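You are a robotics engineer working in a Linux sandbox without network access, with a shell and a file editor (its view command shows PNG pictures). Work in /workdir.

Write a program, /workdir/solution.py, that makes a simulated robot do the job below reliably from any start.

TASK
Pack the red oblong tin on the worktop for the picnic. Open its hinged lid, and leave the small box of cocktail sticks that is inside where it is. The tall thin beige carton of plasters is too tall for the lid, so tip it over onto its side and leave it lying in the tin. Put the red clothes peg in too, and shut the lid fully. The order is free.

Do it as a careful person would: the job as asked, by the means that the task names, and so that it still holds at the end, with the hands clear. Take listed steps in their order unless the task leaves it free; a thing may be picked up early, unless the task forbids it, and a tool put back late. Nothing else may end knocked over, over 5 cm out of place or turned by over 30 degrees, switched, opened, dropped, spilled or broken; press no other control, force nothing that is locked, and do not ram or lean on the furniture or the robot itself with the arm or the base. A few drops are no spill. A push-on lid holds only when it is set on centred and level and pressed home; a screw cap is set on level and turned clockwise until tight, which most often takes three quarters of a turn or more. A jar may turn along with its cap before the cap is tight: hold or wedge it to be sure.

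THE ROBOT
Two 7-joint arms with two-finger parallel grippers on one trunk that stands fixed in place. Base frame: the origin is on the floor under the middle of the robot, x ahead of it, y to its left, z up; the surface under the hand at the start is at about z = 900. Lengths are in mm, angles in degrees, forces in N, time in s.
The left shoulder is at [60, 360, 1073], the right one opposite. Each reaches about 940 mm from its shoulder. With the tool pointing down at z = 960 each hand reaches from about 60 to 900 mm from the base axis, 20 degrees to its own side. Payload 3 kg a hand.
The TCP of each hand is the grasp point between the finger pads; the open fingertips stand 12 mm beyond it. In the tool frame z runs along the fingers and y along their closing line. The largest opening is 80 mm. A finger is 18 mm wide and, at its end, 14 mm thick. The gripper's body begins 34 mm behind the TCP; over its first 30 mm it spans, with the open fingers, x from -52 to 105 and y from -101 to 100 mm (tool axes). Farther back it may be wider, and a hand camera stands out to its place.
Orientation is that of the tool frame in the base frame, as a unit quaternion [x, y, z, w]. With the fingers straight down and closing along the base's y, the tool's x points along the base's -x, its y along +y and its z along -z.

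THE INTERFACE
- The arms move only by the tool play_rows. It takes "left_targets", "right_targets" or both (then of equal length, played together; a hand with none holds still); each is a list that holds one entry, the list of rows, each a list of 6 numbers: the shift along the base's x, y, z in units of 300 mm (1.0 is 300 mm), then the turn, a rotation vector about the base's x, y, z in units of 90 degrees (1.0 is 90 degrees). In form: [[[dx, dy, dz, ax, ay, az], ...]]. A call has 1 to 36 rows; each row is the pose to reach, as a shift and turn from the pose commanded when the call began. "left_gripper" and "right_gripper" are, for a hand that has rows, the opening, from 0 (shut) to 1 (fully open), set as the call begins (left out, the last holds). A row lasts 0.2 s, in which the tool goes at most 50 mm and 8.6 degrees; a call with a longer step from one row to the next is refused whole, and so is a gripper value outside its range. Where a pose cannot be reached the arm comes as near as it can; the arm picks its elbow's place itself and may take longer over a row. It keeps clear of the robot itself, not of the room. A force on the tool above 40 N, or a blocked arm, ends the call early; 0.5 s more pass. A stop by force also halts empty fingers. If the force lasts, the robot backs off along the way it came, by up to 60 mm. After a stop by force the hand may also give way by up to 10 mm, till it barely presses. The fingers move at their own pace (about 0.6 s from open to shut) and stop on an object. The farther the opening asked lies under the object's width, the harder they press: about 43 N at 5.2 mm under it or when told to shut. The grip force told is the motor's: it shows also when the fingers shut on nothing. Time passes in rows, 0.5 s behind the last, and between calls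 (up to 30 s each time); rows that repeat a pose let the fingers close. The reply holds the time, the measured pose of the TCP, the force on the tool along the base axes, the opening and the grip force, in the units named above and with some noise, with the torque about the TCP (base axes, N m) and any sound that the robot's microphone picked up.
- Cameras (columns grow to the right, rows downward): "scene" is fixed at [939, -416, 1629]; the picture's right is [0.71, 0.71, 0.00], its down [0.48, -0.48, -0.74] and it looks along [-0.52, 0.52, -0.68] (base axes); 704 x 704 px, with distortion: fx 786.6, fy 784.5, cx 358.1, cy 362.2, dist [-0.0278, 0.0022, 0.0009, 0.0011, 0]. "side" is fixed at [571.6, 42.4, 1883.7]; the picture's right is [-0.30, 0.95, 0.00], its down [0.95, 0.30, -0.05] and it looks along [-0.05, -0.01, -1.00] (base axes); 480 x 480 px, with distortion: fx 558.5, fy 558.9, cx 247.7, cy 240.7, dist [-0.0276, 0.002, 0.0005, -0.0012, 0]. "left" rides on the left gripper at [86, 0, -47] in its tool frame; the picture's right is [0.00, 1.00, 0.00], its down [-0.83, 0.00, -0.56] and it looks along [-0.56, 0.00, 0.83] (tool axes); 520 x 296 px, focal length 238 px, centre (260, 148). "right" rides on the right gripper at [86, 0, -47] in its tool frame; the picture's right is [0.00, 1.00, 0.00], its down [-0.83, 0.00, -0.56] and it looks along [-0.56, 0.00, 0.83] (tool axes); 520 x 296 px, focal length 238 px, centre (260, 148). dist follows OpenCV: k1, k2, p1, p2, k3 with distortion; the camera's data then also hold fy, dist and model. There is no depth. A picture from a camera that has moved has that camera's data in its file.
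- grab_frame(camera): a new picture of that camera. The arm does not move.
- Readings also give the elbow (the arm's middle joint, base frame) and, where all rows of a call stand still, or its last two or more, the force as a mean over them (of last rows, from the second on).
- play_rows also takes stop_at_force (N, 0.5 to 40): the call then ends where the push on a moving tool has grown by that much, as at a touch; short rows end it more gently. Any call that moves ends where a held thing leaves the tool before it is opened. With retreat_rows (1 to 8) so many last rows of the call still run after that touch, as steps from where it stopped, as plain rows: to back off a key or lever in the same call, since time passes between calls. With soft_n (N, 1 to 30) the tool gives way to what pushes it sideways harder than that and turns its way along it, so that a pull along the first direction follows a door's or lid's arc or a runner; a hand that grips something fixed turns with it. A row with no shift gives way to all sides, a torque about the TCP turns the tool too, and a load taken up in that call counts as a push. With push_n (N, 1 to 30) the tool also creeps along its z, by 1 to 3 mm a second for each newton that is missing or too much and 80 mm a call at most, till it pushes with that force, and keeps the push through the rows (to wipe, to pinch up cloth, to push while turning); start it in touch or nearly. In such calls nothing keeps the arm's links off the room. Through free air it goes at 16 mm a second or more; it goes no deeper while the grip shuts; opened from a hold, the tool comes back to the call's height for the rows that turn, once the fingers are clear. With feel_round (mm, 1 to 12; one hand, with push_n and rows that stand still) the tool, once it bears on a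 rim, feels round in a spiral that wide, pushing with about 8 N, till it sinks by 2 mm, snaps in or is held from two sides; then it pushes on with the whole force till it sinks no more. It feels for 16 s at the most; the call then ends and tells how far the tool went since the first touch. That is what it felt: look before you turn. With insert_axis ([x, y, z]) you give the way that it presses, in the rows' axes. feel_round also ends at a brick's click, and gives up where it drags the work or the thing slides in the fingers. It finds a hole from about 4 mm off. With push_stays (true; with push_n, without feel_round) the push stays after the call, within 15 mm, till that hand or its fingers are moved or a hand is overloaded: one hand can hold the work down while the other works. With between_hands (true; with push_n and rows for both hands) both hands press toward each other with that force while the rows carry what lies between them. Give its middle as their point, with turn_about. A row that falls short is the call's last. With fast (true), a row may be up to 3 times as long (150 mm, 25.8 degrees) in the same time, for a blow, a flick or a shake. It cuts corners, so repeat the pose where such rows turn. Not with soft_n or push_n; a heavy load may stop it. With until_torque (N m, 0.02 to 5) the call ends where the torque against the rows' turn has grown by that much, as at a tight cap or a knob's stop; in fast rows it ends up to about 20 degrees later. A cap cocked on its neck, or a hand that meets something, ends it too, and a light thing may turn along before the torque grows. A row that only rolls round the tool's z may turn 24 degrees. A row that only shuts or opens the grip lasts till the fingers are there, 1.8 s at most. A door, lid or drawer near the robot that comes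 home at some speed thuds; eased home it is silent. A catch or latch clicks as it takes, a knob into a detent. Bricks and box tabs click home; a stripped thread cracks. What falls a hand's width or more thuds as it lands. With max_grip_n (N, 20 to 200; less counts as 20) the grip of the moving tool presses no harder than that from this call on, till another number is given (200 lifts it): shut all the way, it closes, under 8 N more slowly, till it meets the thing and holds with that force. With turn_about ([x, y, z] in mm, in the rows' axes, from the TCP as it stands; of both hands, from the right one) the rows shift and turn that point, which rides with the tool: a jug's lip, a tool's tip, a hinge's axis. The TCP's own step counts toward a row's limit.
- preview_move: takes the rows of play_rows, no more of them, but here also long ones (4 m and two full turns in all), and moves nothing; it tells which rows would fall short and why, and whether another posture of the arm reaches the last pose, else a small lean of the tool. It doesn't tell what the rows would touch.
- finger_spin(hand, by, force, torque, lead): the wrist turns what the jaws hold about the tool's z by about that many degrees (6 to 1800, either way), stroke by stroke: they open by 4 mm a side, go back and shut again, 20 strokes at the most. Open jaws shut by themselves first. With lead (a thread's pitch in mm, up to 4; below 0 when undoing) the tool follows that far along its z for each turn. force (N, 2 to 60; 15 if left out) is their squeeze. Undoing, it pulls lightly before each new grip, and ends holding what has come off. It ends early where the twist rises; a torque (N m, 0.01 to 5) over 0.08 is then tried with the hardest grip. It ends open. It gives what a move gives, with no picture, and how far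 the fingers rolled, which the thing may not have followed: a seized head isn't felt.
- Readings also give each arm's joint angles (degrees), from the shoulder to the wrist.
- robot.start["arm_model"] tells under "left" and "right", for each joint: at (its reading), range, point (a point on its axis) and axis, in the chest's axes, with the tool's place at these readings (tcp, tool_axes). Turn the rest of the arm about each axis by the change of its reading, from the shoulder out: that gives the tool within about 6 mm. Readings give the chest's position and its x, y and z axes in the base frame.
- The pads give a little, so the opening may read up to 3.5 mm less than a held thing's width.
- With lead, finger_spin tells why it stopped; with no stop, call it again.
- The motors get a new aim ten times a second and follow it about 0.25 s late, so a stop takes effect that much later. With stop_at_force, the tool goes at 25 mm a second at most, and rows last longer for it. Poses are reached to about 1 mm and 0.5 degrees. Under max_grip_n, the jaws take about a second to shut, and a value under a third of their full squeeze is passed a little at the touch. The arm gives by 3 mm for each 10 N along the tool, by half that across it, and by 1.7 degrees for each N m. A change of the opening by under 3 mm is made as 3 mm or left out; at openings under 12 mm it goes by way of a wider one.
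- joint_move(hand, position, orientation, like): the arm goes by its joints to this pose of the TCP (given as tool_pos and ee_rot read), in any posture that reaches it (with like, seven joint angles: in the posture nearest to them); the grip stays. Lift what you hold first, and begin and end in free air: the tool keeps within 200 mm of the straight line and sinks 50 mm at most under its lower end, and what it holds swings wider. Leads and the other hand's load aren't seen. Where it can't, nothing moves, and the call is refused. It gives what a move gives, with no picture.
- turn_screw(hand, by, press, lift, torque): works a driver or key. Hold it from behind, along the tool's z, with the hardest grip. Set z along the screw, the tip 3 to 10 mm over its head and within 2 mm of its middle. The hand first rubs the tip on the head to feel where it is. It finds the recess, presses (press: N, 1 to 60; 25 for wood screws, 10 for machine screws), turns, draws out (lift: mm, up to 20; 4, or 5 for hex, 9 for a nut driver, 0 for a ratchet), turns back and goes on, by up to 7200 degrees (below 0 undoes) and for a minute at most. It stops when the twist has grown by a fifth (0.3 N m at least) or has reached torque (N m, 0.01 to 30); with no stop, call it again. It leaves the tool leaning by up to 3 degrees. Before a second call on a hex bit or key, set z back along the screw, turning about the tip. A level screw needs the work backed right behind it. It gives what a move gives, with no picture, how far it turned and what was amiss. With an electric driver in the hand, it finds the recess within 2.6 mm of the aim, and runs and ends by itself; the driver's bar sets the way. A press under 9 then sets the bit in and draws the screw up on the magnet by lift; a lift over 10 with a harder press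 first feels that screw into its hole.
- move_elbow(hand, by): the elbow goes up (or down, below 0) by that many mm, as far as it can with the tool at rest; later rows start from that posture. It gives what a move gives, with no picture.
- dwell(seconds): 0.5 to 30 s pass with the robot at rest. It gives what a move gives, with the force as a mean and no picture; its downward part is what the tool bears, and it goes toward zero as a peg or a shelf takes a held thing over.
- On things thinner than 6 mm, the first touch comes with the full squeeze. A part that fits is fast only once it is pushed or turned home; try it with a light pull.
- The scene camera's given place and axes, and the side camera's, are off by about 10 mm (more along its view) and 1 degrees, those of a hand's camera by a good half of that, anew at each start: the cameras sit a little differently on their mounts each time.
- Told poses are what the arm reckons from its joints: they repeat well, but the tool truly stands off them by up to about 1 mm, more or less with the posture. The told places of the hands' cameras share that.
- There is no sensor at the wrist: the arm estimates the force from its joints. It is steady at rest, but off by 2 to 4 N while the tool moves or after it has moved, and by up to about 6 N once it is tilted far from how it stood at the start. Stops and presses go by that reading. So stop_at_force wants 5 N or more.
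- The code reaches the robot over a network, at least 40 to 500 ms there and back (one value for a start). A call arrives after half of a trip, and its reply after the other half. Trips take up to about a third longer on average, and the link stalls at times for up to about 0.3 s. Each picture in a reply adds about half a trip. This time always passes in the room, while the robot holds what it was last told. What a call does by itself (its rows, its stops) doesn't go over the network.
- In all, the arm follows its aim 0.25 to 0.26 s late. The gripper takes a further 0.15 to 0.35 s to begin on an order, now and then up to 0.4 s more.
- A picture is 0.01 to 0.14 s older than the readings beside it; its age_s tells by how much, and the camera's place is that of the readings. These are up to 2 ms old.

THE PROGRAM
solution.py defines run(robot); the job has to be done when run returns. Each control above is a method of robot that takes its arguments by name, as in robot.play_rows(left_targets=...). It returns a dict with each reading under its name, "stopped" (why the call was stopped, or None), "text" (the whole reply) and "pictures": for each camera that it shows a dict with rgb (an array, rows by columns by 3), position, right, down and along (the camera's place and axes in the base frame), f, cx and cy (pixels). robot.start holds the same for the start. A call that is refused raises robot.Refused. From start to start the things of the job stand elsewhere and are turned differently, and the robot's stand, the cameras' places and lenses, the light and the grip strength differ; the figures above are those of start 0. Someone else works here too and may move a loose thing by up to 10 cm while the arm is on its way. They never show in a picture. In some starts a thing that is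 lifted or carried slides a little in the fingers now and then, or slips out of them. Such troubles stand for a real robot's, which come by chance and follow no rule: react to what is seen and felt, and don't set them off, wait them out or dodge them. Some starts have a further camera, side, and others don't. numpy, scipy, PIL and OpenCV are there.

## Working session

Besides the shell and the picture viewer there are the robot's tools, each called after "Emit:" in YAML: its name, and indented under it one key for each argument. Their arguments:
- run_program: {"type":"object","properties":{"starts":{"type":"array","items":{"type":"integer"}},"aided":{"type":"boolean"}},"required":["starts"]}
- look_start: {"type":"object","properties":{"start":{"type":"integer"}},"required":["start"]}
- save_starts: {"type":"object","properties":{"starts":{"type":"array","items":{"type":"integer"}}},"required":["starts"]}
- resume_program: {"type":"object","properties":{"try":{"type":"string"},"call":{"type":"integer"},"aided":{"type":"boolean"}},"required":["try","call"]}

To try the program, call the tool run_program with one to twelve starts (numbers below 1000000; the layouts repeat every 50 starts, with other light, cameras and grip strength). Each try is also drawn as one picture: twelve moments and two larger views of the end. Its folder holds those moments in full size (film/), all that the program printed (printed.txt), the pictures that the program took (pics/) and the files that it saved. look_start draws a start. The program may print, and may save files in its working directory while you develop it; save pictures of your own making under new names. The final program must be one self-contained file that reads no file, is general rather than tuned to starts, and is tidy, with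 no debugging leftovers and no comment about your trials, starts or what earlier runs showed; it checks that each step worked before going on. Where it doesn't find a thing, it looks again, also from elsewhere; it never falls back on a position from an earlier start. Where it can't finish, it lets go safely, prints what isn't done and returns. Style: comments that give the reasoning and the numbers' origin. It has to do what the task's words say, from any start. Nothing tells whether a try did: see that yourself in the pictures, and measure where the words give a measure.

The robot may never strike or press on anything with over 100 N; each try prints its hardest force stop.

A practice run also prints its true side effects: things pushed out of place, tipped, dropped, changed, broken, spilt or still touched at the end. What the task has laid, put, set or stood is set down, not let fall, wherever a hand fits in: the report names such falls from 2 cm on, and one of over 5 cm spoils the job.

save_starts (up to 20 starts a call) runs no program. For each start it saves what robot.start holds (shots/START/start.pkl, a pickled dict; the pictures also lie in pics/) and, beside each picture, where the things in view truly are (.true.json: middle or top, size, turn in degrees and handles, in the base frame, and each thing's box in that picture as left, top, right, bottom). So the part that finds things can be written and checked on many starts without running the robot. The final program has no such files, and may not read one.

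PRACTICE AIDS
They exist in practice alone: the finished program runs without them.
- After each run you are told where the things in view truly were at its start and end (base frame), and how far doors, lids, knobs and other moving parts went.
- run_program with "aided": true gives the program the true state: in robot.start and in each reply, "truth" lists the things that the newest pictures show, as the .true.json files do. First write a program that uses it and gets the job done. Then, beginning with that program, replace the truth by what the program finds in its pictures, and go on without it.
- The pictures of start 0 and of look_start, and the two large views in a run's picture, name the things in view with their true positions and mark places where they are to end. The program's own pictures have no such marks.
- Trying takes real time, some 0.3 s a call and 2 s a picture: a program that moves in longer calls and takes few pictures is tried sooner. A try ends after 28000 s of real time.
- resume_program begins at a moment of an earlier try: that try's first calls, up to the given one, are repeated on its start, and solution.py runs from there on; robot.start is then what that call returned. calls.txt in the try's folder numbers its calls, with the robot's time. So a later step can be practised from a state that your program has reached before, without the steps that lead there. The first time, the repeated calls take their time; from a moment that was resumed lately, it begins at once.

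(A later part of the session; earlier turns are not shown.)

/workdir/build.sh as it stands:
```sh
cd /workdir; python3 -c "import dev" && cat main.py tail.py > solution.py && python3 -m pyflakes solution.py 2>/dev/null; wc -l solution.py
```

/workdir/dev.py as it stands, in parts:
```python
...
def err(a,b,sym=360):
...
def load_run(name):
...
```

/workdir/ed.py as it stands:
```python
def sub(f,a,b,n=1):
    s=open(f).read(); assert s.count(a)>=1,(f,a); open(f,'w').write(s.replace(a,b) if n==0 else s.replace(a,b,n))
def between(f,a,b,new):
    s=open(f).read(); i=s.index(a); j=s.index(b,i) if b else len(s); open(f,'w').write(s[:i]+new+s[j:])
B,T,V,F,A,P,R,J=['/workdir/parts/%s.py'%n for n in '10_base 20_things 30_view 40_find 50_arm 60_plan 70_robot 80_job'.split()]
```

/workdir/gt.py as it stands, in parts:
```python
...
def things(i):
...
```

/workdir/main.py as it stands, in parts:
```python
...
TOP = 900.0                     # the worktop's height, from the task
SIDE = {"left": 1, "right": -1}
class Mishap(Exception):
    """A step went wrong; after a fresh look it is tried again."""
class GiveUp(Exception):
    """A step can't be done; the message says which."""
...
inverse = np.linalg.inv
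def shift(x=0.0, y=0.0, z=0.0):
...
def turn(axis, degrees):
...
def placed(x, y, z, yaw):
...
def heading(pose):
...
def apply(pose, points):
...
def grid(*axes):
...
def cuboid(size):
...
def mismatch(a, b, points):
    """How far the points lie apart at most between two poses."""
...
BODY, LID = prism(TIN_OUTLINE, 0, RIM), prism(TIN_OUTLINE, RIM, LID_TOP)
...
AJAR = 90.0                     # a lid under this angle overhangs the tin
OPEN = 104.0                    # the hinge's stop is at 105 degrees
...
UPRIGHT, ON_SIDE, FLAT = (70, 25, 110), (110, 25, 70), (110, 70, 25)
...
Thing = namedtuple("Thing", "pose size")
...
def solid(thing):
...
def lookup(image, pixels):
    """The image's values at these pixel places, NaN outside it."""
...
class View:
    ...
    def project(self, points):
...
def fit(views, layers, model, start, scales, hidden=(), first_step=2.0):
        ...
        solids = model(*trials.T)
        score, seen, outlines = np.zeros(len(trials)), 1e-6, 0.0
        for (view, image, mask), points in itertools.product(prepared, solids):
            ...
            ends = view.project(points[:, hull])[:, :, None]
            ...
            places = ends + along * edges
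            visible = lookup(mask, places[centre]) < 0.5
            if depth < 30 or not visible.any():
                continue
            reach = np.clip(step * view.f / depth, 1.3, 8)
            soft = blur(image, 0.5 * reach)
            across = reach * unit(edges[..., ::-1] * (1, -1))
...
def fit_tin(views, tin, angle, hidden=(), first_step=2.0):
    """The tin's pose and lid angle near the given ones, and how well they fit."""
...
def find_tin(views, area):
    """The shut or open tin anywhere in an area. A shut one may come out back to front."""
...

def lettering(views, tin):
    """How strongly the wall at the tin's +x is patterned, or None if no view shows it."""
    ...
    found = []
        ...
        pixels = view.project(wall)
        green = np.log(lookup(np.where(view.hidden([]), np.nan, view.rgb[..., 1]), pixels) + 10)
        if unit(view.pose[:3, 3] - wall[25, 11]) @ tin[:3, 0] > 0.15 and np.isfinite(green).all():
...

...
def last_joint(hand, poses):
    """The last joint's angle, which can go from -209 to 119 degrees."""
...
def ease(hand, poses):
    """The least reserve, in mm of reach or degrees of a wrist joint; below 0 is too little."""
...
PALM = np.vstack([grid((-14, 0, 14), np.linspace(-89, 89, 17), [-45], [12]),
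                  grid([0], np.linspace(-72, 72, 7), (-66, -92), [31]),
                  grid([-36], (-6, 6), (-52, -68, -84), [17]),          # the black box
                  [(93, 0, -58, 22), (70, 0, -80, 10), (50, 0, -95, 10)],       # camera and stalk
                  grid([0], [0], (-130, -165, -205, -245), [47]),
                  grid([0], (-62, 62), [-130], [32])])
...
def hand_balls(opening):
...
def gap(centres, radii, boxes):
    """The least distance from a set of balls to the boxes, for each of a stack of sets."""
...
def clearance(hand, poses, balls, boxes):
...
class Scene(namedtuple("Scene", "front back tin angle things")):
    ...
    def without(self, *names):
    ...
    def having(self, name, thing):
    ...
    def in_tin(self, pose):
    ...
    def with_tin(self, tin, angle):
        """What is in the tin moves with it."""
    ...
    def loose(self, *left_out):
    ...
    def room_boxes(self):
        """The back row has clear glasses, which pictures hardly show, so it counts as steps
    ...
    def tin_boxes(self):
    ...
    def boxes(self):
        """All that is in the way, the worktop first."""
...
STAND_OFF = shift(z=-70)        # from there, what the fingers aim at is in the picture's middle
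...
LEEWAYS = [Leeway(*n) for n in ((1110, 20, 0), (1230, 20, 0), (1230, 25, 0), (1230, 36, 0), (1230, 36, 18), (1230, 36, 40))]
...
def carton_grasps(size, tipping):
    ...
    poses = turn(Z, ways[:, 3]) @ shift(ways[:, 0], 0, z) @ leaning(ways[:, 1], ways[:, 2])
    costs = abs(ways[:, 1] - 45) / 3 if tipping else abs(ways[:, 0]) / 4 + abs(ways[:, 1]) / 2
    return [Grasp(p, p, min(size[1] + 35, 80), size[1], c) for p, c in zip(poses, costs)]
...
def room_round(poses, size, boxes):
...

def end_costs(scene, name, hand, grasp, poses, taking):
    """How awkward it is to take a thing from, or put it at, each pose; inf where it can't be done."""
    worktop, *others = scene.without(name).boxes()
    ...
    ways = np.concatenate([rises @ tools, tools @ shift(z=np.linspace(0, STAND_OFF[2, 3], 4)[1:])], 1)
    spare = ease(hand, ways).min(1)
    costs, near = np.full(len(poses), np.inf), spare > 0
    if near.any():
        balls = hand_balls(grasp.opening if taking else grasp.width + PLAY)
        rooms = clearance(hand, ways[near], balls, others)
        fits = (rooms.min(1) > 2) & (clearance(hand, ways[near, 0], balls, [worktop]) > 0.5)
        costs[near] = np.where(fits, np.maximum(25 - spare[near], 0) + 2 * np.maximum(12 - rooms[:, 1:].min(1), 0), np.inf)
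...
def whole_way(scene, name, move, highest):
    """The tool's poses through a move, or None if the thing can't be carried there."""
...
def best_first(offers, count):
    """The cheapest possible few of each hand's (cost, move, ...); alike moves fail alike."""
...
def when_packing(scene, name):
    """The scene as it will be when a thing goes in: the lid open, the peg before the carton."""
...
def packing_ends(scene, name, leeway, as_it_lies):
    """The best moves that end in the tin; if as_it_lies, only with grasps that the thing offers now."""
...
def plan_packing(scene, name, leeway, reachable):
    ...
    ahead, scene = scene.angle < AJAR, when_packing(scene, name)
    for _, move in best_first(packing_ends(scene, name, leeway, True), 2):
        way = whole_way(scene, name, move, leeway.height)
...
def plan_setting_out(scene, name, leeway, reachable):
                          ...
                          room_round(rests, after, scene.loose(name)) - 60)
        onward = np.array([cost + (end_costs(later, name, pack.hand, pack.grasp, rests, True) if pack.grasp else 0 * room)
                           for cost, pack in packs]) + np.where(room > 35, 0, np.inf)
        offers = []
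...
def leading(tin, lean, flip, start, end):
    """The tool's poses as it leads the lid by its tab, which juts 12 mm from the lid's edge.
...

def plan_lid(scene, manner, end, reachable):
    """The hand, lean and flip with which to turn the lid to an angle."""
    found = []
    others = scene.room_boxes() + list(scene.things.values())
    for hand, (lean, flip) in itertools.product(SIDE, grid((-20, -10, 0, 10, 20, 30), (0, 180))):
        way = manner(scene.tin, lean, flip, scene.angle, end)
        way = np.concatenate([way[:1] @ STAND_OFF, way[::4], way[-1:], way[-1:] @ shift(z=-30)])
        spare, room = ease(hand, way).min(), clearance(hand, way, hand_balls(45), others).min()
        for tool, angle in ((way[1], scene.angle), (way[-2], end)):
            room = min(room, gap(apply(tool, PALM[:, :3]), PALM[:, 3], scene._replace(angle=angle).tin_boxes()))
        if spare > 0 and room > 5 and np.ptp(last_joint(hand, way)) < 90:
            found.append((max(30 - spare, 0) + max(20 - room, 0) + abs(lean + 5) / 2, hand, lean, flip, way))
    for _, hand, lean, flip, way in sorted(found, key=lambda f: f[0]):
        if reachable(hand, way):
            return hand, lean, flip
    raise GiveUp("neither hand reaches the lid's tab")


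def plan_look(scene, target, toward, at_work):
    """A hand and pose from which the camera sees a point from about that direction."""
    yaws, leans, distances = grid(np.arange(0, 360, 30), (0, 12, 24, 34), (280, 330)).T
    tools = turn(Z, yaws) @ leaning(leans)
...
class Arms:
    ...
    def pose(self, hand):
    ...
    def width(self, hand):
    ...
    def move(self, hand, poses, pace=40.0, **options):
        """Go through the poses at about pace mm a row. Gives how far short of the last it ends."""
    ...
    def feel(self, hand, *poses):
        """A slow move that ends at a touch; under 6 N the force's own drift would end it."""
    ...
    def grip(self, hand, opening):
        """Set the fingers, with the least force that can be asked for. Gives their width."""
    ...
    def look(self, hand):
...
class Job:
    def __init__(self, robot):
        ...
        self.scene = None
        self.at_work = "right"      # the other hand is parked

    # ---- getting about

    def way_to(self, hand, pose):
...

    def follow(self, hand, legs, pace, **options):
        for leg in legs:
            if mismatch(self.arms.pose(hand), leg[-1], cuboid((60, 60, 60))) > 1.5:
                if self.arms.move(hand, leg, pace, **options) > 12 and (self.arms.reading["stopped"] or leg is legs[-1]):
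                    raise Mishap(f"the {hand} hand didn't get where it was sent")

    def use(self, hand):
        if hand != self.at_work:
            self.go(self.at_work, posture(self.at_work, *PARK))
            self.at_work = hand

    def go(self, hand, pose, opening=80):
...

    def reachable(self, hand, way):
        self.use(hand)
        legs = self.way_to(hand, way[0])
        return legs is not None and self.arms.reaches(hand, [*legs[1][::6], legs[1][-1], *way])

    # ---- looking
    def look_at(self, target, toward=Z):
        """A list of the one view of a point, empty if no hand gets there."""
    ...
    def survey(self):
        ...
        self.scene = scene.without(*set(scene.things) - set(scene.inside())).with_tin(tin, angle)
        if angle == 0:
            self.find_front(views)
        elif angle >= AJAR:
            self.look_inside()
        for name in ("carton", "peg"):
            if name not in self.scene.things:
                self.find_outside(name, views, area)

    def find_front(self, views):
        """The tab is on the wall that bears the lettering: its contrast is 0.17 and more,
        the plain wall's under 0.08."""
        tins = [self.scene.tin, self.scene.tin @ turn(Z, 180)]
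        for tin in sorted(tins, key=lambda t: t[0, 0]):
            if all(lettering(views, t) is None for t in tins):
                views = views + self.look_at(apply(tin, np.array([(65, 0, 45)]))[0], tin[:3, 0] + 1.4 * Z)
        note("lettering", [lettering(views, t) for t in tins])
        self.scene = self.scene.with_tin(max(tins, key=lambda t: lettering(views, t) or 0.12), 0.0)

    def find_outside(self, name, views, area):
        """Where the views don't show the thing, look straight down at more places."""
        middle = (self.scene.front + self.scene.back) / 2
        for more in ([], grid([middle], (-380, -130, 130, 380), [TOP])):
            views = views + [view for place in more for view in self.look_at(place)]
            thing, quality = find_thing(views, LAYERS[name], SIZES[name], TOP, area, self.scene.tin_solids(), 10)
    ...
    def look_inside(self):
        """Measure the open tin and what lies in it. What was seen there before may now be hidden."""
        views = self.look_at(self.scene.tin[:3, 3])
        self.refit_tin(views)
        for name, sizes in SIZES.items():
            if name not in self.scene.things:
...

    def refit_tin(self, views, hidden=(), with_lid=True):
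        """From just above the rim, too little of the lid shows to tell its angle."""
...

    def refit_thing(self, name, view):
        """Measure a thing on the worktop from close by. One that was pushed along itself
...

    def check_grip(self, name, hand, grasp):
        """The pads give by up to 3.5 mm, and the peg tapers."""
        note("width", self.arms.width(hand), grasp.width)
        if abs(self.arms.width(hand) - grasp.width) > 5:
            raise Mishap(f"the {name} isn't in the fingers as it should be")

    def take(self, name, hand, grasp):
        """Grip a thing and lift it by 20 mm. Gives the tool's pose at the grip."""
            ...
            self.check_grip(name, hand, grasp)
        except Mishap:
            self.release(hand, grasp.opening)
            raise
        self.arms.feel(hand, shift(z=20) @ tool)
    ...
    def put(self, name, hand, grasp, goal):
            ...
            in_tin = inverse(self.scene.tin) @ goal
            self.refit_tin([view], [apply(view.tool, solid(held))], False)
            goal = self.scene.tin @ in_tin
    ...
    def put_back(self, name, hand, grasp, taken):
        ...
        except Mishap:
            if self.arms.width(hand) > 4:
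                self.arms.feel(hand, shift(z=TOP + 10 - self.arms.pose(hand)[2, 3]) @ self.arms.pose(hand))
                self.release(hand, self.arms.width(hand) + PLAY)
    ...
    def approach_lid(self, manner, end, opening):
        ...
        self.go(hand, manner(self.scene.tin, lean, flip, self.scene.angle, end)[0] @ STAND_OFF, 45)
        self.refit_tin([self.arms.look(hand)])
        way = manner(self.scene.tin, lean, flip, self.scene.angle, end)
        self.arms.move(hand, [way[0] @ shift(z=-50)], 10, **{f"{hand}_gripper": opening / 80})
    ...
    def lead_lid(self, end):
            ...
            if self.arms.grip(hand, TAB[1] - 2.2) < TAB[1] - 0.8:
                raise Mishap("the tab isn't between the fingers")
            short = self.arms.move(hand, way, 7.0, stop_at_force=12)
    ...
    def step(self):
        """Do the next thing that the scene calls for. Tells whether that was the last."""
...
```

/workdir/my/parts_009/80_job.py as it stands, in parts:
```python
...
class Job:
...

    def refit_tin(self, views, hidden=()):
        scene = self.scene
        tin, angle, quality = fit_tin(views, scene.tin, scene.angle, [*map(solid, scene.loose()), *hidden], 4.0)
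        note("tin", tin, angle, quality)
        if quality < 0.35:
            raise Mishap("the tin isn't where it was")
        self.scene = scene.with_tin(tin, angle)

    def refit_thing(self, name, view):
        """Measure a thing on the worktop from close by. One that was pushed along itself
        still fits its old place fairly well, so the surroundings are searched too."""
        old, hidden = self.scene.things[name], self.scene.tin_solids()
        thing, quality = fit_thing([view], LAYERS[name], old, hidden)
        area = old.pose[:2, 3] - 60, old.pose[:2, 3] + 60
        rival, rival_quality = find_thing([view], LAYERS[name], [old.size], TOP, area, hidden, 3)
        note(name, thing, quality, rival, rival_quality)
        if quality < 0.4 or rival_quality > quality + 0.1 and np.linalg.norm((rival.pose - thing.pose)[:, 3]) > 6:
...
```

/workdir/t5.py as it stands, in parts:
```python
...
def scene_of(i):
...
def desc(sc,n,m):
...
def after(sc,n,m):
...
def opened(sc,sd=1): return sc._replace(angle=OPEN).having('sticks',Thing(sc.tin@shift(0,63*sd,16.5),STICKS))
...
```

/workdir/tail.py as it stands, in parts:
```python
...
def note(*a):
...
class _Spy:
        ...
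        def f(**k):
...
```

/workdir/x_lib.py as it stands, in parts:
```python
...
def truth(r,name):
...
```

View /workdir/my/a.png

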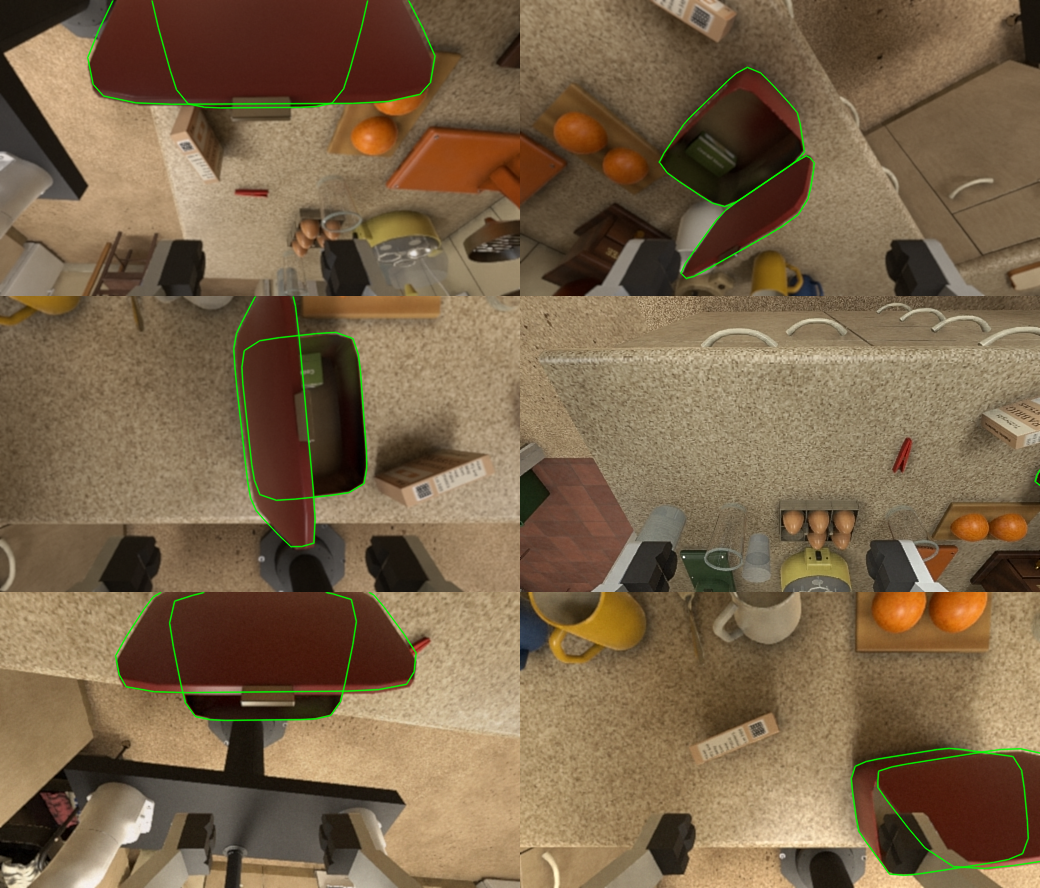

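```bash
cd /workdir && python3 - <<'E'
from ed import *
sub(F,'''            visible = lookup(mask, places[centre]) < 0.5
''','''            visible = lookup(mask, places[centre]) < 0.5
            for other in [s for s in solids if s is not points]:        # only the joint outline counts
                cover = cv2.convexHull(np.float32(view.project(other[centre])))
                visible &= [[cv2.pointPolygonTest(cover, p, True) < 0 for p in edge] for edge in places[centre].tolist()]
''')
E
cat > t11.py <<'E'
from dev import *
import re
# replay all tin fits of a run against the truth
for r in sys.argv[1:]:
    V,C=load_run(r); out=[]
    for k,v in enumerate(V):
        w=v.where[-2:]
        if 'crackers tin' not in v.truth or v.scene is None: continue
        t=v.truth['crackers tin']; tin=placed(*t['centre'][:2],TOP,t['yaw']-90); sc=v.scene
        if 'approach_lid' in w or 'turn_lid' in w or 'look_inside' in v.where[-3:] or ('put' in w and sc.angle>90 and v.tool[2,3]>1020 and sc.in_tin(v.tool)):
            hid=[*map(solid,sc.loose())]+([apply(v.tool,cuboid((120,30,80))+(0,0,20))] if 'put' in w and v.opening>18 else [])
            p,a,q=fit_tin([v],sc.tin,sc.angle,hid,4.0); out.append('%s%.0f%s q%.2f'%('P' if 'put' in w else 'L' if 'look_inside' in v.where else 'S',a,err(p,tin),q))
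    print(r,*out[:9],sep=' | ')
E
python3 t11.py 012_start3 012_start5 012_start6 012_start8 012_start22 012_start23 012_start39 009_start0 009_start1 009_start2; python3 - <<'E'
from dev import *
for r,k in (('012_start6',44),('012_start6',53),('012_start5',23),('012_start3',24),('012_start8',23)):
    V,C=load_run(r); sc=V[k].scene; t0=time.time()
    p,a,q=find_tin(V[k:k+8],(shift((sc.front+sc.back)/2+5),(sc.back-sc.front+30,1200))); print(r,err(p,sc.tin),a,q,time.time()-t0)
V,C=load_run('012_start22'); ok=lambda h,w:True
sc=V[23].scene; print(sc.front,sc.back,sc.things['peg'].pose[:2,3],heading(sc.things['peg'].pose))
s2=when_packing(sc,'peg')
for c,m in packing_ends(s2,'peg',LEEWAYS[0],True): print(round(c),m.hand,m.goal[:3,3],heading(m.goal@m.grasp.hold),whole_way(s2,'peg',m,1110) is not None,whole_way(s2,'peg',m,1230) is not None)
E
```

```text
012_start3 | S0(-1.2 -0.4 -0.2°) q0.67 | S71(-0.7 0.1 0.1°) q0.57 | L103(-0.2 -0.4 0.1°) q0.66 | L103(0.5 -0.2 0.2°) q0.68 | P94(0.0 0.8 0.8°) q0.70 | L104(-0.5 -0.2 -0.1°) q0.69 | S105(0.0 0.8 -0.1°) q0.58
012_start5 | S0(2.4 -1.0 -0.5°) q0.53 | S71(0.4 -1.0 -0.2°) q0.49 | S71(0.4 -0.8 -0.3°) q0.46 | S72(0.4 -1.3 -0.0°) q0.47 | S71(0.4 -1.8 -0.2°) q0.47 | S71(0.4 -1.3 -0.3°) q0.45 | S71(0.7 -1.3 -0.3°) q0.47 | S72(-1.6 -1.0 -0.3°) q0.46 | S71(0.9 -1.5 -0.3°) q0.47
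012_start6 | S0(1.8 0.7 0.4°) q0.49 | S72(0.3 -0.3 0.7°) q0.44 | S68(1.8 5.8 1.0°) q0.40
012_start8 | S0(3.0 1.0 0.6°) q0.47 | S72(0.5 2.0 -1.2°) q0.48 | L104(0.5 1.5 -0.4°) q0.66 | L104(0.6 1.3 -0.2°) q0.65 | P98(2.6 0.3 0.1°) q0.53 | L104(0.6 0.3 -0.2°) q0.67 | P102(0.1 0.3 -0.2°) q0.59 | L103(0.6 0.3 -0.2°) q0.64 | S105(0.1 1.8 -0.5°) q0.50
012_start22 | S0(-1.2 -1.0 -179.2°) q0.44 | S0(-0.9 2.3 0.3°) q0.52 | S75(-3.4 -3.2 0.3°) q0.52 | L102(0.1 -0.7 0.3°) q0.66 | L103(0.3 0.1 0.5°) q0.60 | P100(0.3 -0.9 0.2°) q0.51 | L102(0.3 -0.4 0.2°) q0.62 | L102(0.6 1.1 0.6°) q0.59 | L103(0.8 0.6 0.3°) q0.59
012_start23 | S0(-1.3 1.2 0.4°) q0.55 | S73(1.2 -2.3 0.7°) q0.56 | L100(0.2 0.7 0.1°) q0.60 | P94(-1.8 0.7 0.1°) q0.46 | L102(0.7 -0.3 0.4°) q0.70 | P92(-0.8 0.7 0.4°) q0.67 | L100(0.2 1.2 0.1°) q0.59 | S103(1.2 0.7 0.4°) q0.51
012_start39 | S0(-0.8 -0.9 0.2°) q0.73 | S73(-0.3 2.6 0.5°) q0.68 | L102(-0.8 0.1 0.5°) q0.71 | P97(-0.3 -0.9 0.5°) q0.48 | L101(-0.3 -0.4 0.2°) q0.56 | P98(-1.3 -1.4 0.8°) q0.52 | L101(-0.8 -0.9 0.2°) q0.56 | S103(0.2 0.6 0.5°) q0.60
009_start0 | S0(-0.9 -0.1 0.3°) q0.46 | L95(7.6 11.4 -4.3°) q0.26 | L94(-1.0 -0.4 -0.2°) q0.63 | P94(-1.0 -0.9 -0.8°) q0.49 | L94(-0.5 -0.4 -0.2°) q0.64 | P90(-1.5 -2.4 -0.5°) q0.53 | L94(-0.5 -0.4 -0.2°) q0.59 | S95(0.5 0.1 -0.2°) q0.60
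009_start1 | S0(1.0 0.1 0.2°) q0.76 | L100(0.0 0.1 -0.1°) q0.67 | P97(0.5 -0.4 0.2°) q0.59 | L100(0.0 -0.4 0.2°) q0.67 | P93(0.5 0.6 -0.4°) q0.49 | L100(0.5 -0.4 0.2°) q0.67 | S100(1.0 -0.4 -0.1°) q0.56
009_start2 | S0(-2.1 2.5 0.4°) q0.49 | L103(0.4 0.5 -0.2°) q0.55 | P103(1.4 1.0 0.1°) q0.59 | L103(0.9 0.5 0.4°) q0.65 | P96(0.4 1.0 0.1°) q0.50 | L103(-1.1 0.5 -0.2°) q0.61 | S105(0.9 -0.5 0.4°) q0.45
012_start6 (0.7 -3.4 0.6°) 71.24999999999999 0.4909874629250423 16.66425848007202
012_start6 (0.0 0.7 -0.4°) 71.25 0.4928803125963584 19.669692039489746
012_start5 (-5.7 -1.7 -0.5°) 70.8 0.4916721652630982 20.115853786468506
012_start3 (0.8 -0.1 0.0°) 103.55 0.6100726236049534 16.3123939037323
012_start8 (0.2 -0.7 0.2°) 103.7 0.5659686368578252 18.221699237823486
506.0 799.5 [670.75 280.25] -44.201388888888914
```

```bash
cd /workdir && cat > t8.py <<'E'
from dev import *
# in-hand drift between the grip and the view above the goal, from the truth
for r in sorted(glob.glob('runs/'+sys.argv[1]+'*')):
    V,C=load_run(r[5:]); out=[]
    for i,v in enumerate(V[:-3]):
        if 'take' in v.where[-2:] and 'take' in V[i+1].where[-2:] and 'put' in V[i+2].where[-2:] and 'put' in V[i+3].where[-2:]:
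            name='clothes peg' if not 18<V[i+1].opening<30 else 'fabric plasters box'
            rel=[apply(inverse(u.tool),np.array([u.truth[name]['centre']]))[0] if name in u.truth else np.full(3,np.nan) for u in V[i+1:i+4]]
            d=[(x-rel[0])[[0,2]].round() for x in rel[1:]]
            out.append(name[0]+('' if np.abs(d).max()<2.5 else 'v%d%s'%(i,np.ravel(d))))
    print(r[5:],*out)
E
python3 t8.py 012; python3 t8.py 009; grep -A1 "call .*STOP" runs/012_start22/log.txt | grep short
```

```text
012_start10 f c
012_start22 f c c c cv28[-2. 10. -2. 10.] c f c c c c c cv91[-0. -0. -4.  1.] f fv113[ -2.  21.   1. 120.] f
012_start23 f c c f
012_start3 f cv13[1. 1. 1. 3.] f
012_start39 f c c c f
012_start5 f
012_start6 fv8[  0.   0. -89.  32.] fv20[   0.    0.  390. -231.] f c
012_start8 f c c f
009_start0 f f c
009_start1 fv9[17.  8. 17.  7.] c f c
009_start11 f c f c c
009_start13 f c f c
009_start2 f c f c
009_start4 f f c
009_start7 f c f c c c
009_start9 f f c
  261 v31 put short 4.00 STOP
  680 v74 put short 2.59 STOP
  884 v94 put short 2.55 STOP
```

```bash
cd /workdir && python3 - <<'E'
from ed import *
# lettering
sub(F,'def lettering(views, tin):','def lettering(views, tin, hidden):')
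sub(F,'view.hidden([]), np.nan, view.rgb[..., 1]','view.hidden(hidden), np.nan, view.rgb[..., 1]')
sub(J,'''        if angle == 0:
            self.find_front(views)
        elif angle >= AJAR:
            self.look_inside()
        for name in ("carton", "peg"):
            if name not in self.scene.things:
                self.find_outside(name, views, area)
''','''        if angle >= AJAR:
            self.look_inside()
        for name in ("carton", "peg"):
            if name not in self.scene.things:
                self.find_outside(name, views, area)
        if angle == 0:
            self.find_front(views)
''')
between(J,'    def find_front','    def find_outside','''    def find_front(self, views):
        """The tab is on the wall that bears the lettering: its contrast is 0.16 and more, the
        plain wall's under 0.08. A side where the fingers have missed the tab comes second."""
        def promise(tin):
            misses = sum(mismatch(tin, tried, BODY) < 10 for tried in self.tab_missed)
            return -misses, lettering(views, tin, hidden) or 0.12

        tins, hidden = [self.scene.tin, self.scene.tin @ turn(Z, 180)], [*map(solid, self.scene.loose())]
        for tin in sorted(tins, key=lambda t: t[0, 0]):
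            if all(lettering(views, t, hidden) is None for t in tins):
                views = views + self.look_at(apply(tin, np.array([(65, 0, 45)]))[0], tin[:3, 0] + 1.4 * Z)
        note("lettering", [lettering(views, t, hidden) for t in tins])
        self.scene = self.scene.with_tin(max(tins, key=promise), 0.0)

''')
sub(J,'''        self.at_work = "right"      # the other hand is parked
''','''        self.at_work = "right"      # the other hand is parked
        self.unreached = []         # (hand, pose) where an arm fell short
        self.tab_missed = []        # the tin's supposed poses where no tab was felt
''')
between(J,'    def follow','    def use','''    def follow(self, hand, legs, pace, **options):
        for leg in legs:
            if mismatch(self.arms.pose(hand), leg[-1], cuboid((60, 60, 60))) > 1.5:
                short = self.arms.move(hand, leg, pace, **options)
                if self.arms.reading["stopped"]:
                    raise Mishap(f"the {hand} hand met something or lost what it held")
                if short > 12 and leg is legs[-1]:
                    self.unreached.append((hand, leg[-1]))
                    raise Mishap(f"the {hand} hand didn't get where it was sent")

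''')
sub(J,'''    def reachable(self, hand, way):
        self.use(hand)
''','''    def reachable(self, hand, way):
        if any(h == hand and mismatch(np.array(way), pose, cuboid((60, 60, 60))).min() < 15 for h, pose in self.unreached):
            return False
        self.use(hand)
''')
between(J,'    def refit_tin','    def refit_thing','''    def refit_tin(self, views, hidden=()):
        tin, angle, quality = fit_tin(views, self.scene.tin, self.scene.angle, [*map(solid, self.scene.loose()), *hidden], 4.0)
        note("tin", tin, angle, quality)
        if quality < 0.35:
            raise Mishap("the tin isn't where it was")
        return tin, angle

    def check_tin(self, view, hidden=()):
        """From close by only a part of the tin shows and its fit is good to just 3 mm, so a
        smaller change isn't believed. Gives the lid's angle."""
        tin, angle = self.refit_tin([view], hidden)
        if np.linalg.norm((tin - self.scene.tin)[:, 3]) > 4 or mismatch(tin, self.scene.tin, BODY) > 7:
            self.scene = self.scene.with_tin(tin, self.scene.angle)
        return angle

''')
sub(J,'        self.refit_tin(views)\n','        self.scene = self.scene.with_tin(*self.refit_tin(views))\n')
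sub(J,'self.refit_tin([view], [apply(view.tool, solid(held))], False)','self.check_tin(view, [apply(view.tool, solid(held))])')
sub(J,'        self.refit_tin([self.arms.look(hand)])\n','        angle = self.check_tin(self.arms.look(hand))\n        self.scene = self.scene._replace(angle=angle)\n')
sub(J,'''                raise Mishap("the tab isn't between the fingers")''','''                self.tab_missed.append(self.scene.tin)
                raise Mishap("the tab isn't between the fingers")''')
between(J,'    def check_grip','    def take','''    def holds(self, hand, grasp):
        """The pads give by up to 3.5 mm, and the peg tapers."""
        note("width", self.arms.width(hand), grasp.width)
        return abs(self.arms.width(hand) - grasp.width) < 5

    def check_grip(self, name, hand, grasp):
        if not self.holds(hand, grasp):
            raise Mishap(f"the {name} isn't in the fingers as it should be")

''')
sub(J,'''        except Mishap:
            if self.arms.width(hand) > 4:
                self.arms.feel(hand, shift(z=TOP''','''        except Mishap:
            if self.arms.grip(hand, 0) > 4:
                self.arms.feel(hand, shift(z=TOP''')
sub(J,'''            if self.arms.width(hand) > 4:
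                self.put_back''','''            if self.arms.grip(hand, 0) > 4:       # right after a slip, the fingers are still closing
                self.put_back''')
between(J,'    def holds','    def take','''    def check_grip(self, name, hand, grasp):
        """The pads give by up to 3.5 mm, and the peg tapers."""
        note("width", self.arms.width(hand), grasp.width)
        if abs(self.arms.width(hand) - grasp.width) > 5:
            raise Mishap(f"the {name} isn't in the fingers as it should be")

''')
# planner
sub(P,'def end_costs(scene, name, hand, grasp, poses, taking):\n    """How awkward it is to take a thing from, or put it at, each pose; inf where it can\'t be done."""',
      'def end_costs(scene, name, hand, grasp, poses, taking, margin=0):\n    """How awkward it is to take a thing from, or put it at, each pose; inf where it can\'t be done."""')
sub(P,'spare = ease(hand, ways).min(1)\n','spare = ease(hand, ways).min(1) - margin\n')
sub(P,'rooms = clearance(hand, ways[near], balls, others)\n','rooms = clearance(hand, ways[near], balls, others) - margin\n')
sub(P,'best_first(packing_ends(scene, name, leeway, True), 2)','best_first(packing_ends(scene, name, leeway, True), 3)')
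sub(P,'''        onward = np.array([cost + (end_costs(later, name, pack.hand, pack.grasp, rests, True) if pack.grasp else 0 * room)
                           for cost, pack in packs]) + np.where(room > 35, 0, np.inf)''','''        useful = (room > 35) & (tipping | (mismatch(rests, pose, cuboid(after)) > 15))
        # The next grip gets a margin, as the thing will lie a little differently.
        onward = np.array([cost + (end_costs(later, name, pack.hand, pack.grasp, rests, True, 6) if pack.grasp else 0 * room)
                           for cost, pack in packs]) + np.where(useful, 0, np.inf)''')
between(P,'def plan_lid','def plan_look','''def plan_lid(scene, manner, end, reachable):
    """The hand, lean and flip with which to turn the lid to an angle."""
    found = []
    for deeper, hand, (lean, flip) in itertools.product({leeway.deeper for leeway in LEEWAYS}, SIDE,
                                                        grid(range(-20, 31, 10), (0, 180))):
        others = scene._replace(back=scene.back + deeper).room_boxes() + list(scene.things.values())
        way = manner(scene.tin, lean, flip, scene.angle, end)
        way = np.concatenate([way[:1] @ STAND_OFF, way[::4], way[-1:], way[-1:] @ shift(z=-30)])
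        spare, room = ease(hand, way).min(), clearance(hand, way, hand_balls(45), others).min()
        for tool, angle in ((way[1], scene.angle), (way[-2], end)):
            room = min(room, gap(apply(tool, PALM[:, :3]), PALM[:, 3], scene._replace(angle=angle).tin_boxes()))
        if spare > 0 and room > 3 and np.ptp(last_joint(hand, way)) < 90:
            cost = 10 * deeper + max(30 - spare, 0) + max(20 - room, 0) + abs(lean + 5) / 2
            found.append((cost, hand, lean, flip, way))
    for _, hand, lean, flip, way in sorted(found, key=lambda f: f[0]):
        if reachable(hand, way):
            return hand, lean, flip
    raise GiveUp("neither hand reaches the lid's tab")


''')
sub(P,'abs(ways[:, 0]) / 4 + abs(ways[:, 1]) / 2','abs(ways[:, 0]) / 2 + abs(ways[:, 1]) / 2')
E
python3 - <<'E'
from dev import *
V,C=load_run('012_start10'); sc=V[-1].scene; print(sc.front,sc.back)
for hand,(lean,flip) in itertools.product(SIDE,grid(range(-20,31,10),(0,180))):
    way=leading(sc.tin,lean,flip,0,68); way=np.concatenate([way[:1]@STAND_OFF,way[::4],way[-1:],way[-1:]@shift(z=-30)])
    c=[clearance(hand,way[:,None],hand_balls(45),[b]).min() for b in sc.room_boxes()[1:]]
    if ease(hand,way).min()>-10 and min(c)>-30: print(hand,lean,flip,ease(hand,way).min().round(),np.round(c))
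V,C=load_run('012_start22'); sc=V[8].scene
print([lettering(V[:8],t,[*map(solid,sc.loose())]) for t in (sc.tin,sc.tin@turn(Z,180))],heading(sc.tin))
E
```

```text
508.0 796.0
left -20.0 0.0 32.0 [  1.  24. 117.]
left -20.0 180.0 32.0 [ 1. 24. 64.]
left -10.0 0.0 11.0 [  2.  19. 107.]
left -10.0 180.0 11.0 [ 2. 19. 50.]
right -20.0 0.0 17.0 [  1.  24. 117.]
right -20.0 180.0 17.0 [ 1. 24. 64.]
right -10.0 0.0 33.0 [  2.  19. 107.]
right -10.0 180.0 33.0 [ 2. 19. 50.]
right 0.0 0.0 5.0 [ 3. 14. 97.]
right 0.0 180.0 5.0 [ 3. 14. 38.]
[np.float32(0.03425587), np.float32(0.18099675)] 57.899999999999984
```

```bash
cd /workdir && cat > t12.py <<'E'
# offline: the job's logic with perfect handling, and one random disturbance or slip
from t5 import *
M.note=lambda *a:None
class Sim(Job):
    def __init__(s,sc,rng,what,when):
        s.scene=sc; s.out=''; s.rng=rng; s.what=what; s.when=when; s.unreached=[]
    def reachable(s,h,w): return True
    def disturb(s,name):
        sc=s.scene; old=sc.things[name]; size=FLAT if s.what=='flat' else old.size
        for _ in range(500):
            a=s.rng.uniform(0,6.283); r=s.rng.uniform(50,100) if s.what!='flat' else s.rng.uniform(0,60)
            p=placed(old.pose[0,3]+r*np.cos(a),old.pose[1,3]+r*np.sin(a),TOP+size[2]/2,s.rng.uniform(0,360))
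            pts=solid(Thing(p,size))
            if pts[:,0].min()>sc.front+10 and pts[:,0].max()<sc.back-25 and not sc.in_tin(p) and room_round(p[None],size,sc.without(name).boxes()[1:])[0]>15: break
        s.scene=sc.having(name,Thing(p,size)); s.out+=' *%s(%.0f %.0f %.0f g%.0f b%.0f)'%(s.what[0],*p[:2,3],heading(p),room_round(p[None],size,sc.tin_boxes())[0],sc.back-p[0,3])
    def transfer(s,n,m):
        if n==('peg' if s.what=='peg' else 'carton') and s.when is not None and (s.when==0 or s.scene.angle>90):
            s.when=None; return s.disturb(n)
        s.out+=' '+desc(s.scene,n,m); s.scene=after(s.scene,n,m)
    def lead_lid(s,end):
        plan_lid(s.scene,leading,end,s.reachable); s.scene=s.scene._replace(angle=end); s.out+='' if end else ' shut'
    def push_lid(s):
        plan_lid(s.scene,pushing,OPEN,s.reachable); s.scene=opened(s.scene); s.out+=' |'
    def press_lid(s): pass
if __name__=='__main__':
  for k in map(int,sys.argv[2:]):
    i=k%40; S=Sim(scene_of(i),np.random.default_rng(k),sys.argv[1],(k//40+k)%2); t0=time.time()
    try:
        for _ in range(14):
            if S.step(): break
        else: S.out+=' LOOPS'
    except GiveUp as e: S.out+=' FAILS '+str(e)[:32]
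    print(k,S.out.removesuffix(' shut'),'%.0fs'%(time.time()-t0),flush=True)
E
cat > sim_all.sh <<'E'
export OMP_NUM_THREADS=1; python3 -c "import dev"; (python3 t12.py $1 $(seq $2 2 $3) > my/s0.txt 2>&1 & sleep 2; python3 t12.py $1 $(seq $(($2+1)) 2 $3) > my/s1.txt 2>&1; wait); sort -n my/s0.txt my/s1.txt > my/s_$1.txt
E
sh build.sh; timeout 570 sh sim_all.sh peg 0 39; cat my/s0.txt my/s1.txt | sort -n
```

```text
1368 solution.py
0  cl0 *p(661 -241 -31 g28 b139) pr14 | Pl18@18 Cl0@-36 6s
1  cl10 pr6 | *p(578 -167 52 g81 b222) Pl18@18 Cl0@-36 5s
2  cl5 *p(573 -234 54 g126 b227) pr10 | Pr18@18 Cr0@-36 16s
3  cl10 pr60!2 | *p(778 -328 -72 g24 b72) Cr23@-12 FAILS no hand can bring the peg into t 24s
4  cl5 | *p(723 -306 -9 g115 b77) pr6 Pr18@18 Cl0@-36 7s
5  cl10 | *p(633 -249 -174 g175 b167) Pr18@18 Cl0@-24 4s
6  cl5 *p(643 -165 133 g236 b207) pr6 | Pl18@18 Cr10@-36 14s
7  cr0 pr28 pl19 | *p(613 253 -81 g156 b237) Pl18@18 Cl0@-36 12s
8  cl0 *p(686 -218 115 g151 b114) pr10 | Pr18@18 Cl0@-24 9s
9  cl10 | *p(623 -473 -143 g156 b177) Pr18@27 Cr5@-36 5s
10  cr10 *p(604 -173 -62 g33 b196) pl37 | Pl36@-9!1 Cl0@24 23s
11  cl10 pr34 | *p(682 -66 -143 g39 b118) pr34 Pr19@18 Cl5@-36 8s
12  cl0 | *p(557 -168 -37 g106 b243) Pr18@18 Cl0@-24 5s
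13  cl5 pr16 | *p(691 -510 -68 g121 b109) pr20 Pr18@18 Cr0@-36 10s
14  cl0 | *p(732 -278 -107 g198 b118) pr34 Pr18@18 Cl0@-12 6s
15  cr5 pr24 | *p(643 -525 124 g309 b157) Pr18@18 Cr0@-24 11s
16  cr10 *p(632 -242 34 g99 b218) pr10 | Pr18@18 Cr0@-36 16s
17  cr0 pr2 | *p(713 -448 -159 g315 b137) pr6 Pr18@18 Cr0@-36 11s
18  cl10 | *p(640 -79 -157 g25 b160) pl28 Pl18@18 Cl0@-36 5s
19  cl10 cr9 | *p(592 -296 99 g152 b258) Pr18@18 Cr0@-36 24s
20  cl5 | *p(658 -389 44 g324 b142) Pr18@-9 Cl5@-36 3s
21  cl5 | *p(570 -539 -104 g455 b230) Pr18@18 Cl0@-24 5s
22  cl5 *p(717 -398 32 g255 b83) | Pr18@18 Cl0@-24!1 31s
23  cl0 pr20 | *p(647 -317 46 g288 b153) Pr18@-9 Cr0@-36 8s
24  cl5 | *p(679 -354 -153 g259 b171) Pr19@-27 Cl5@0 4s
25  cl10 | *p(605 -216 78 g113 b195) Pr18@18 Cl0@-36 5s
26  cl10 *p(598 -359 24 g257 b202) pr10 | Pr18@18 Cl0@-24 6s
27  cl0 pr2 | *p(609 -262 44 g296 b191) Pr19@-9 Cr0@-36 11s
28  cl5 *p(685 -254 -84 g184 b115) pr20 | Pl18@18 Cl0@-36 13s
29  cr10 pr10 | *p(702 -337 -173 g269 b98) pr2 Pr18@18 Cr0@-36 20s
30  cl5 *p(561 -3 33 g23 b239) pr24 | Pr19@-9 Cl9@-36 9s
31  cl10 pr10 | *p(674 -311 -118 g75 b126) pr10 Pr18@18 Cr0@-24 9s
32  cr5 *p(697 -226 -10 g34 b103) pr69!2 | Pr18@18 Cl0@-36 8s
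33  cl10 | *p(608 -339 73 g130 b192) Pr18@18 Cl0@-36 5s
34  cl5 | *p(733 -469 87 g233 b67) pr37!2 pr19 Pr18@18 Cr0@-36 17s
35  cl0 cr0 | *p(714 -265 0 g68 b86) pr10 Pl18@18 Cr0@-24 38s
36  cl5 *p(717 -398 -38 g354 b83) | Pr19@-9 Cl9@-36 4s
37  cr10 pr28 | *p(606 -440 25 g205 b194) Pr19@18!1 Cl0@-36 40s
38  cl0 *p(715 -160 -101 g48 b135) pr2 | Pr18@27 Cl5@0 7s
39  cl5 pr24!3 pr20 | *p(558 234 -75 g240 b242) Pl18@18 Cl5@-24 11s
```

```bash
cd /workdir && timeout 575 sh sim_all.sh flat 0 23; cat my/s0.txt my/s1.txt | sort -n
```

```text
0  *f(603 191 15 g121 b197) cl5 cr10 pl19 | Pl18@18 Cl0@-36 7s
1  cl10 pr6 | Pl18@18 *f(618 196 52 g32 b182) cl5 cl10 Cl0@-36 5s
2  *f(648 390 -67 g276 b152) cl0 cl10 cr9 pr16 | Pr18@18 Cr0@-36 40s
3  cl10 pr60!2 | Pr30@18!1 *f(737 7 -72 g59 b113) cl0 cr10 Cr23@-12 12s
4  *f(663 446 -9 g427 b137) | Pr18@18 FAILS no hand can bring the carton int 12s
5  cl10 | Pr18@18 *f(691 194 -174 g33 b109) FAILS no hand can bring the carton int 4s
6  *f(650 376 133 g78 b200) cl0 cl10 cl0 pr6 | Pl18@9 Cl23@-36 24s
7  cr0 pr28 pl19 | Pl18@18 *f(683 178 -46 g77 b167) cl0 cl10 Cl0@-36 12s
8  *f(647 526 115 g283 b153) cl0 cl10 pr34!2 pl37 | Pl18@18 Cl5@-24 9s
9  cl10 | Pr18@27 *f(603 -29 23 g26 b197) cr10 cl10 Cr5@-36 8s
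10  *f(585 231 -62 g149 b215) cl0 cr10 pl10 | Pr30@-9 Cl0@24 19s
11  cl10 pr34 | Pr19@18 *f(696 262 -143 g44 b104) FAILS no hand can bring the carton int 6s
12  *f(677 456 68 g246 b123) cl0 cl10 | Pr18@18 Cl0@-24 5s
13  cl5 pr16 | Pr18@18 *f(664 -39 -68 g77 b136) cl0 cr10 Cr0@-36 7s
14  *f(752 394 -107 g220 b98) cl0!2 cl10 | Pr18@18 Cl0@-12 3s
15  cr5 pr24 | Pr18@18 *f(613 -326 124 g79 b187) cr5 cr5 Cr0@-24 11s
16  *f(682 160 8 g55 b168) cl10!3 cr10 pr24 | Pr18@18 Cr0@-36 28s
17  cr0 pr2 | Pr18@18 *f(730 -248 -159 g86 b120) cr10 cr10 Cr0@-36 11s
18  *f(650 377 101 g163 b150) cl5 cl10 | Pr18@18 Cl0@-36 3s
19  cl10 cr9 | Pr18@18 *f(731 -232 112 g35 b119) cr10!3 cr10 Cr0@-36 25s
20  *f(634 498 -110 g262 b166) cl0 cl5 | Pr18@-9 Cl5@-36 4s
21  cl5 | Pr18@18 *f(617 260 -7 g79 b183) cr0 cl10 Cl0@-24 7s
22  *f(591 172 140 g29 b209) cr0 cl5 pr34!2 | Pl18@18 Cl0@-24!1 31s
23  cl0 pr20 | Pr18@-9 *f(617 -116 46 g54 b183) cl10 cr5 Cr0@-36 6s
```

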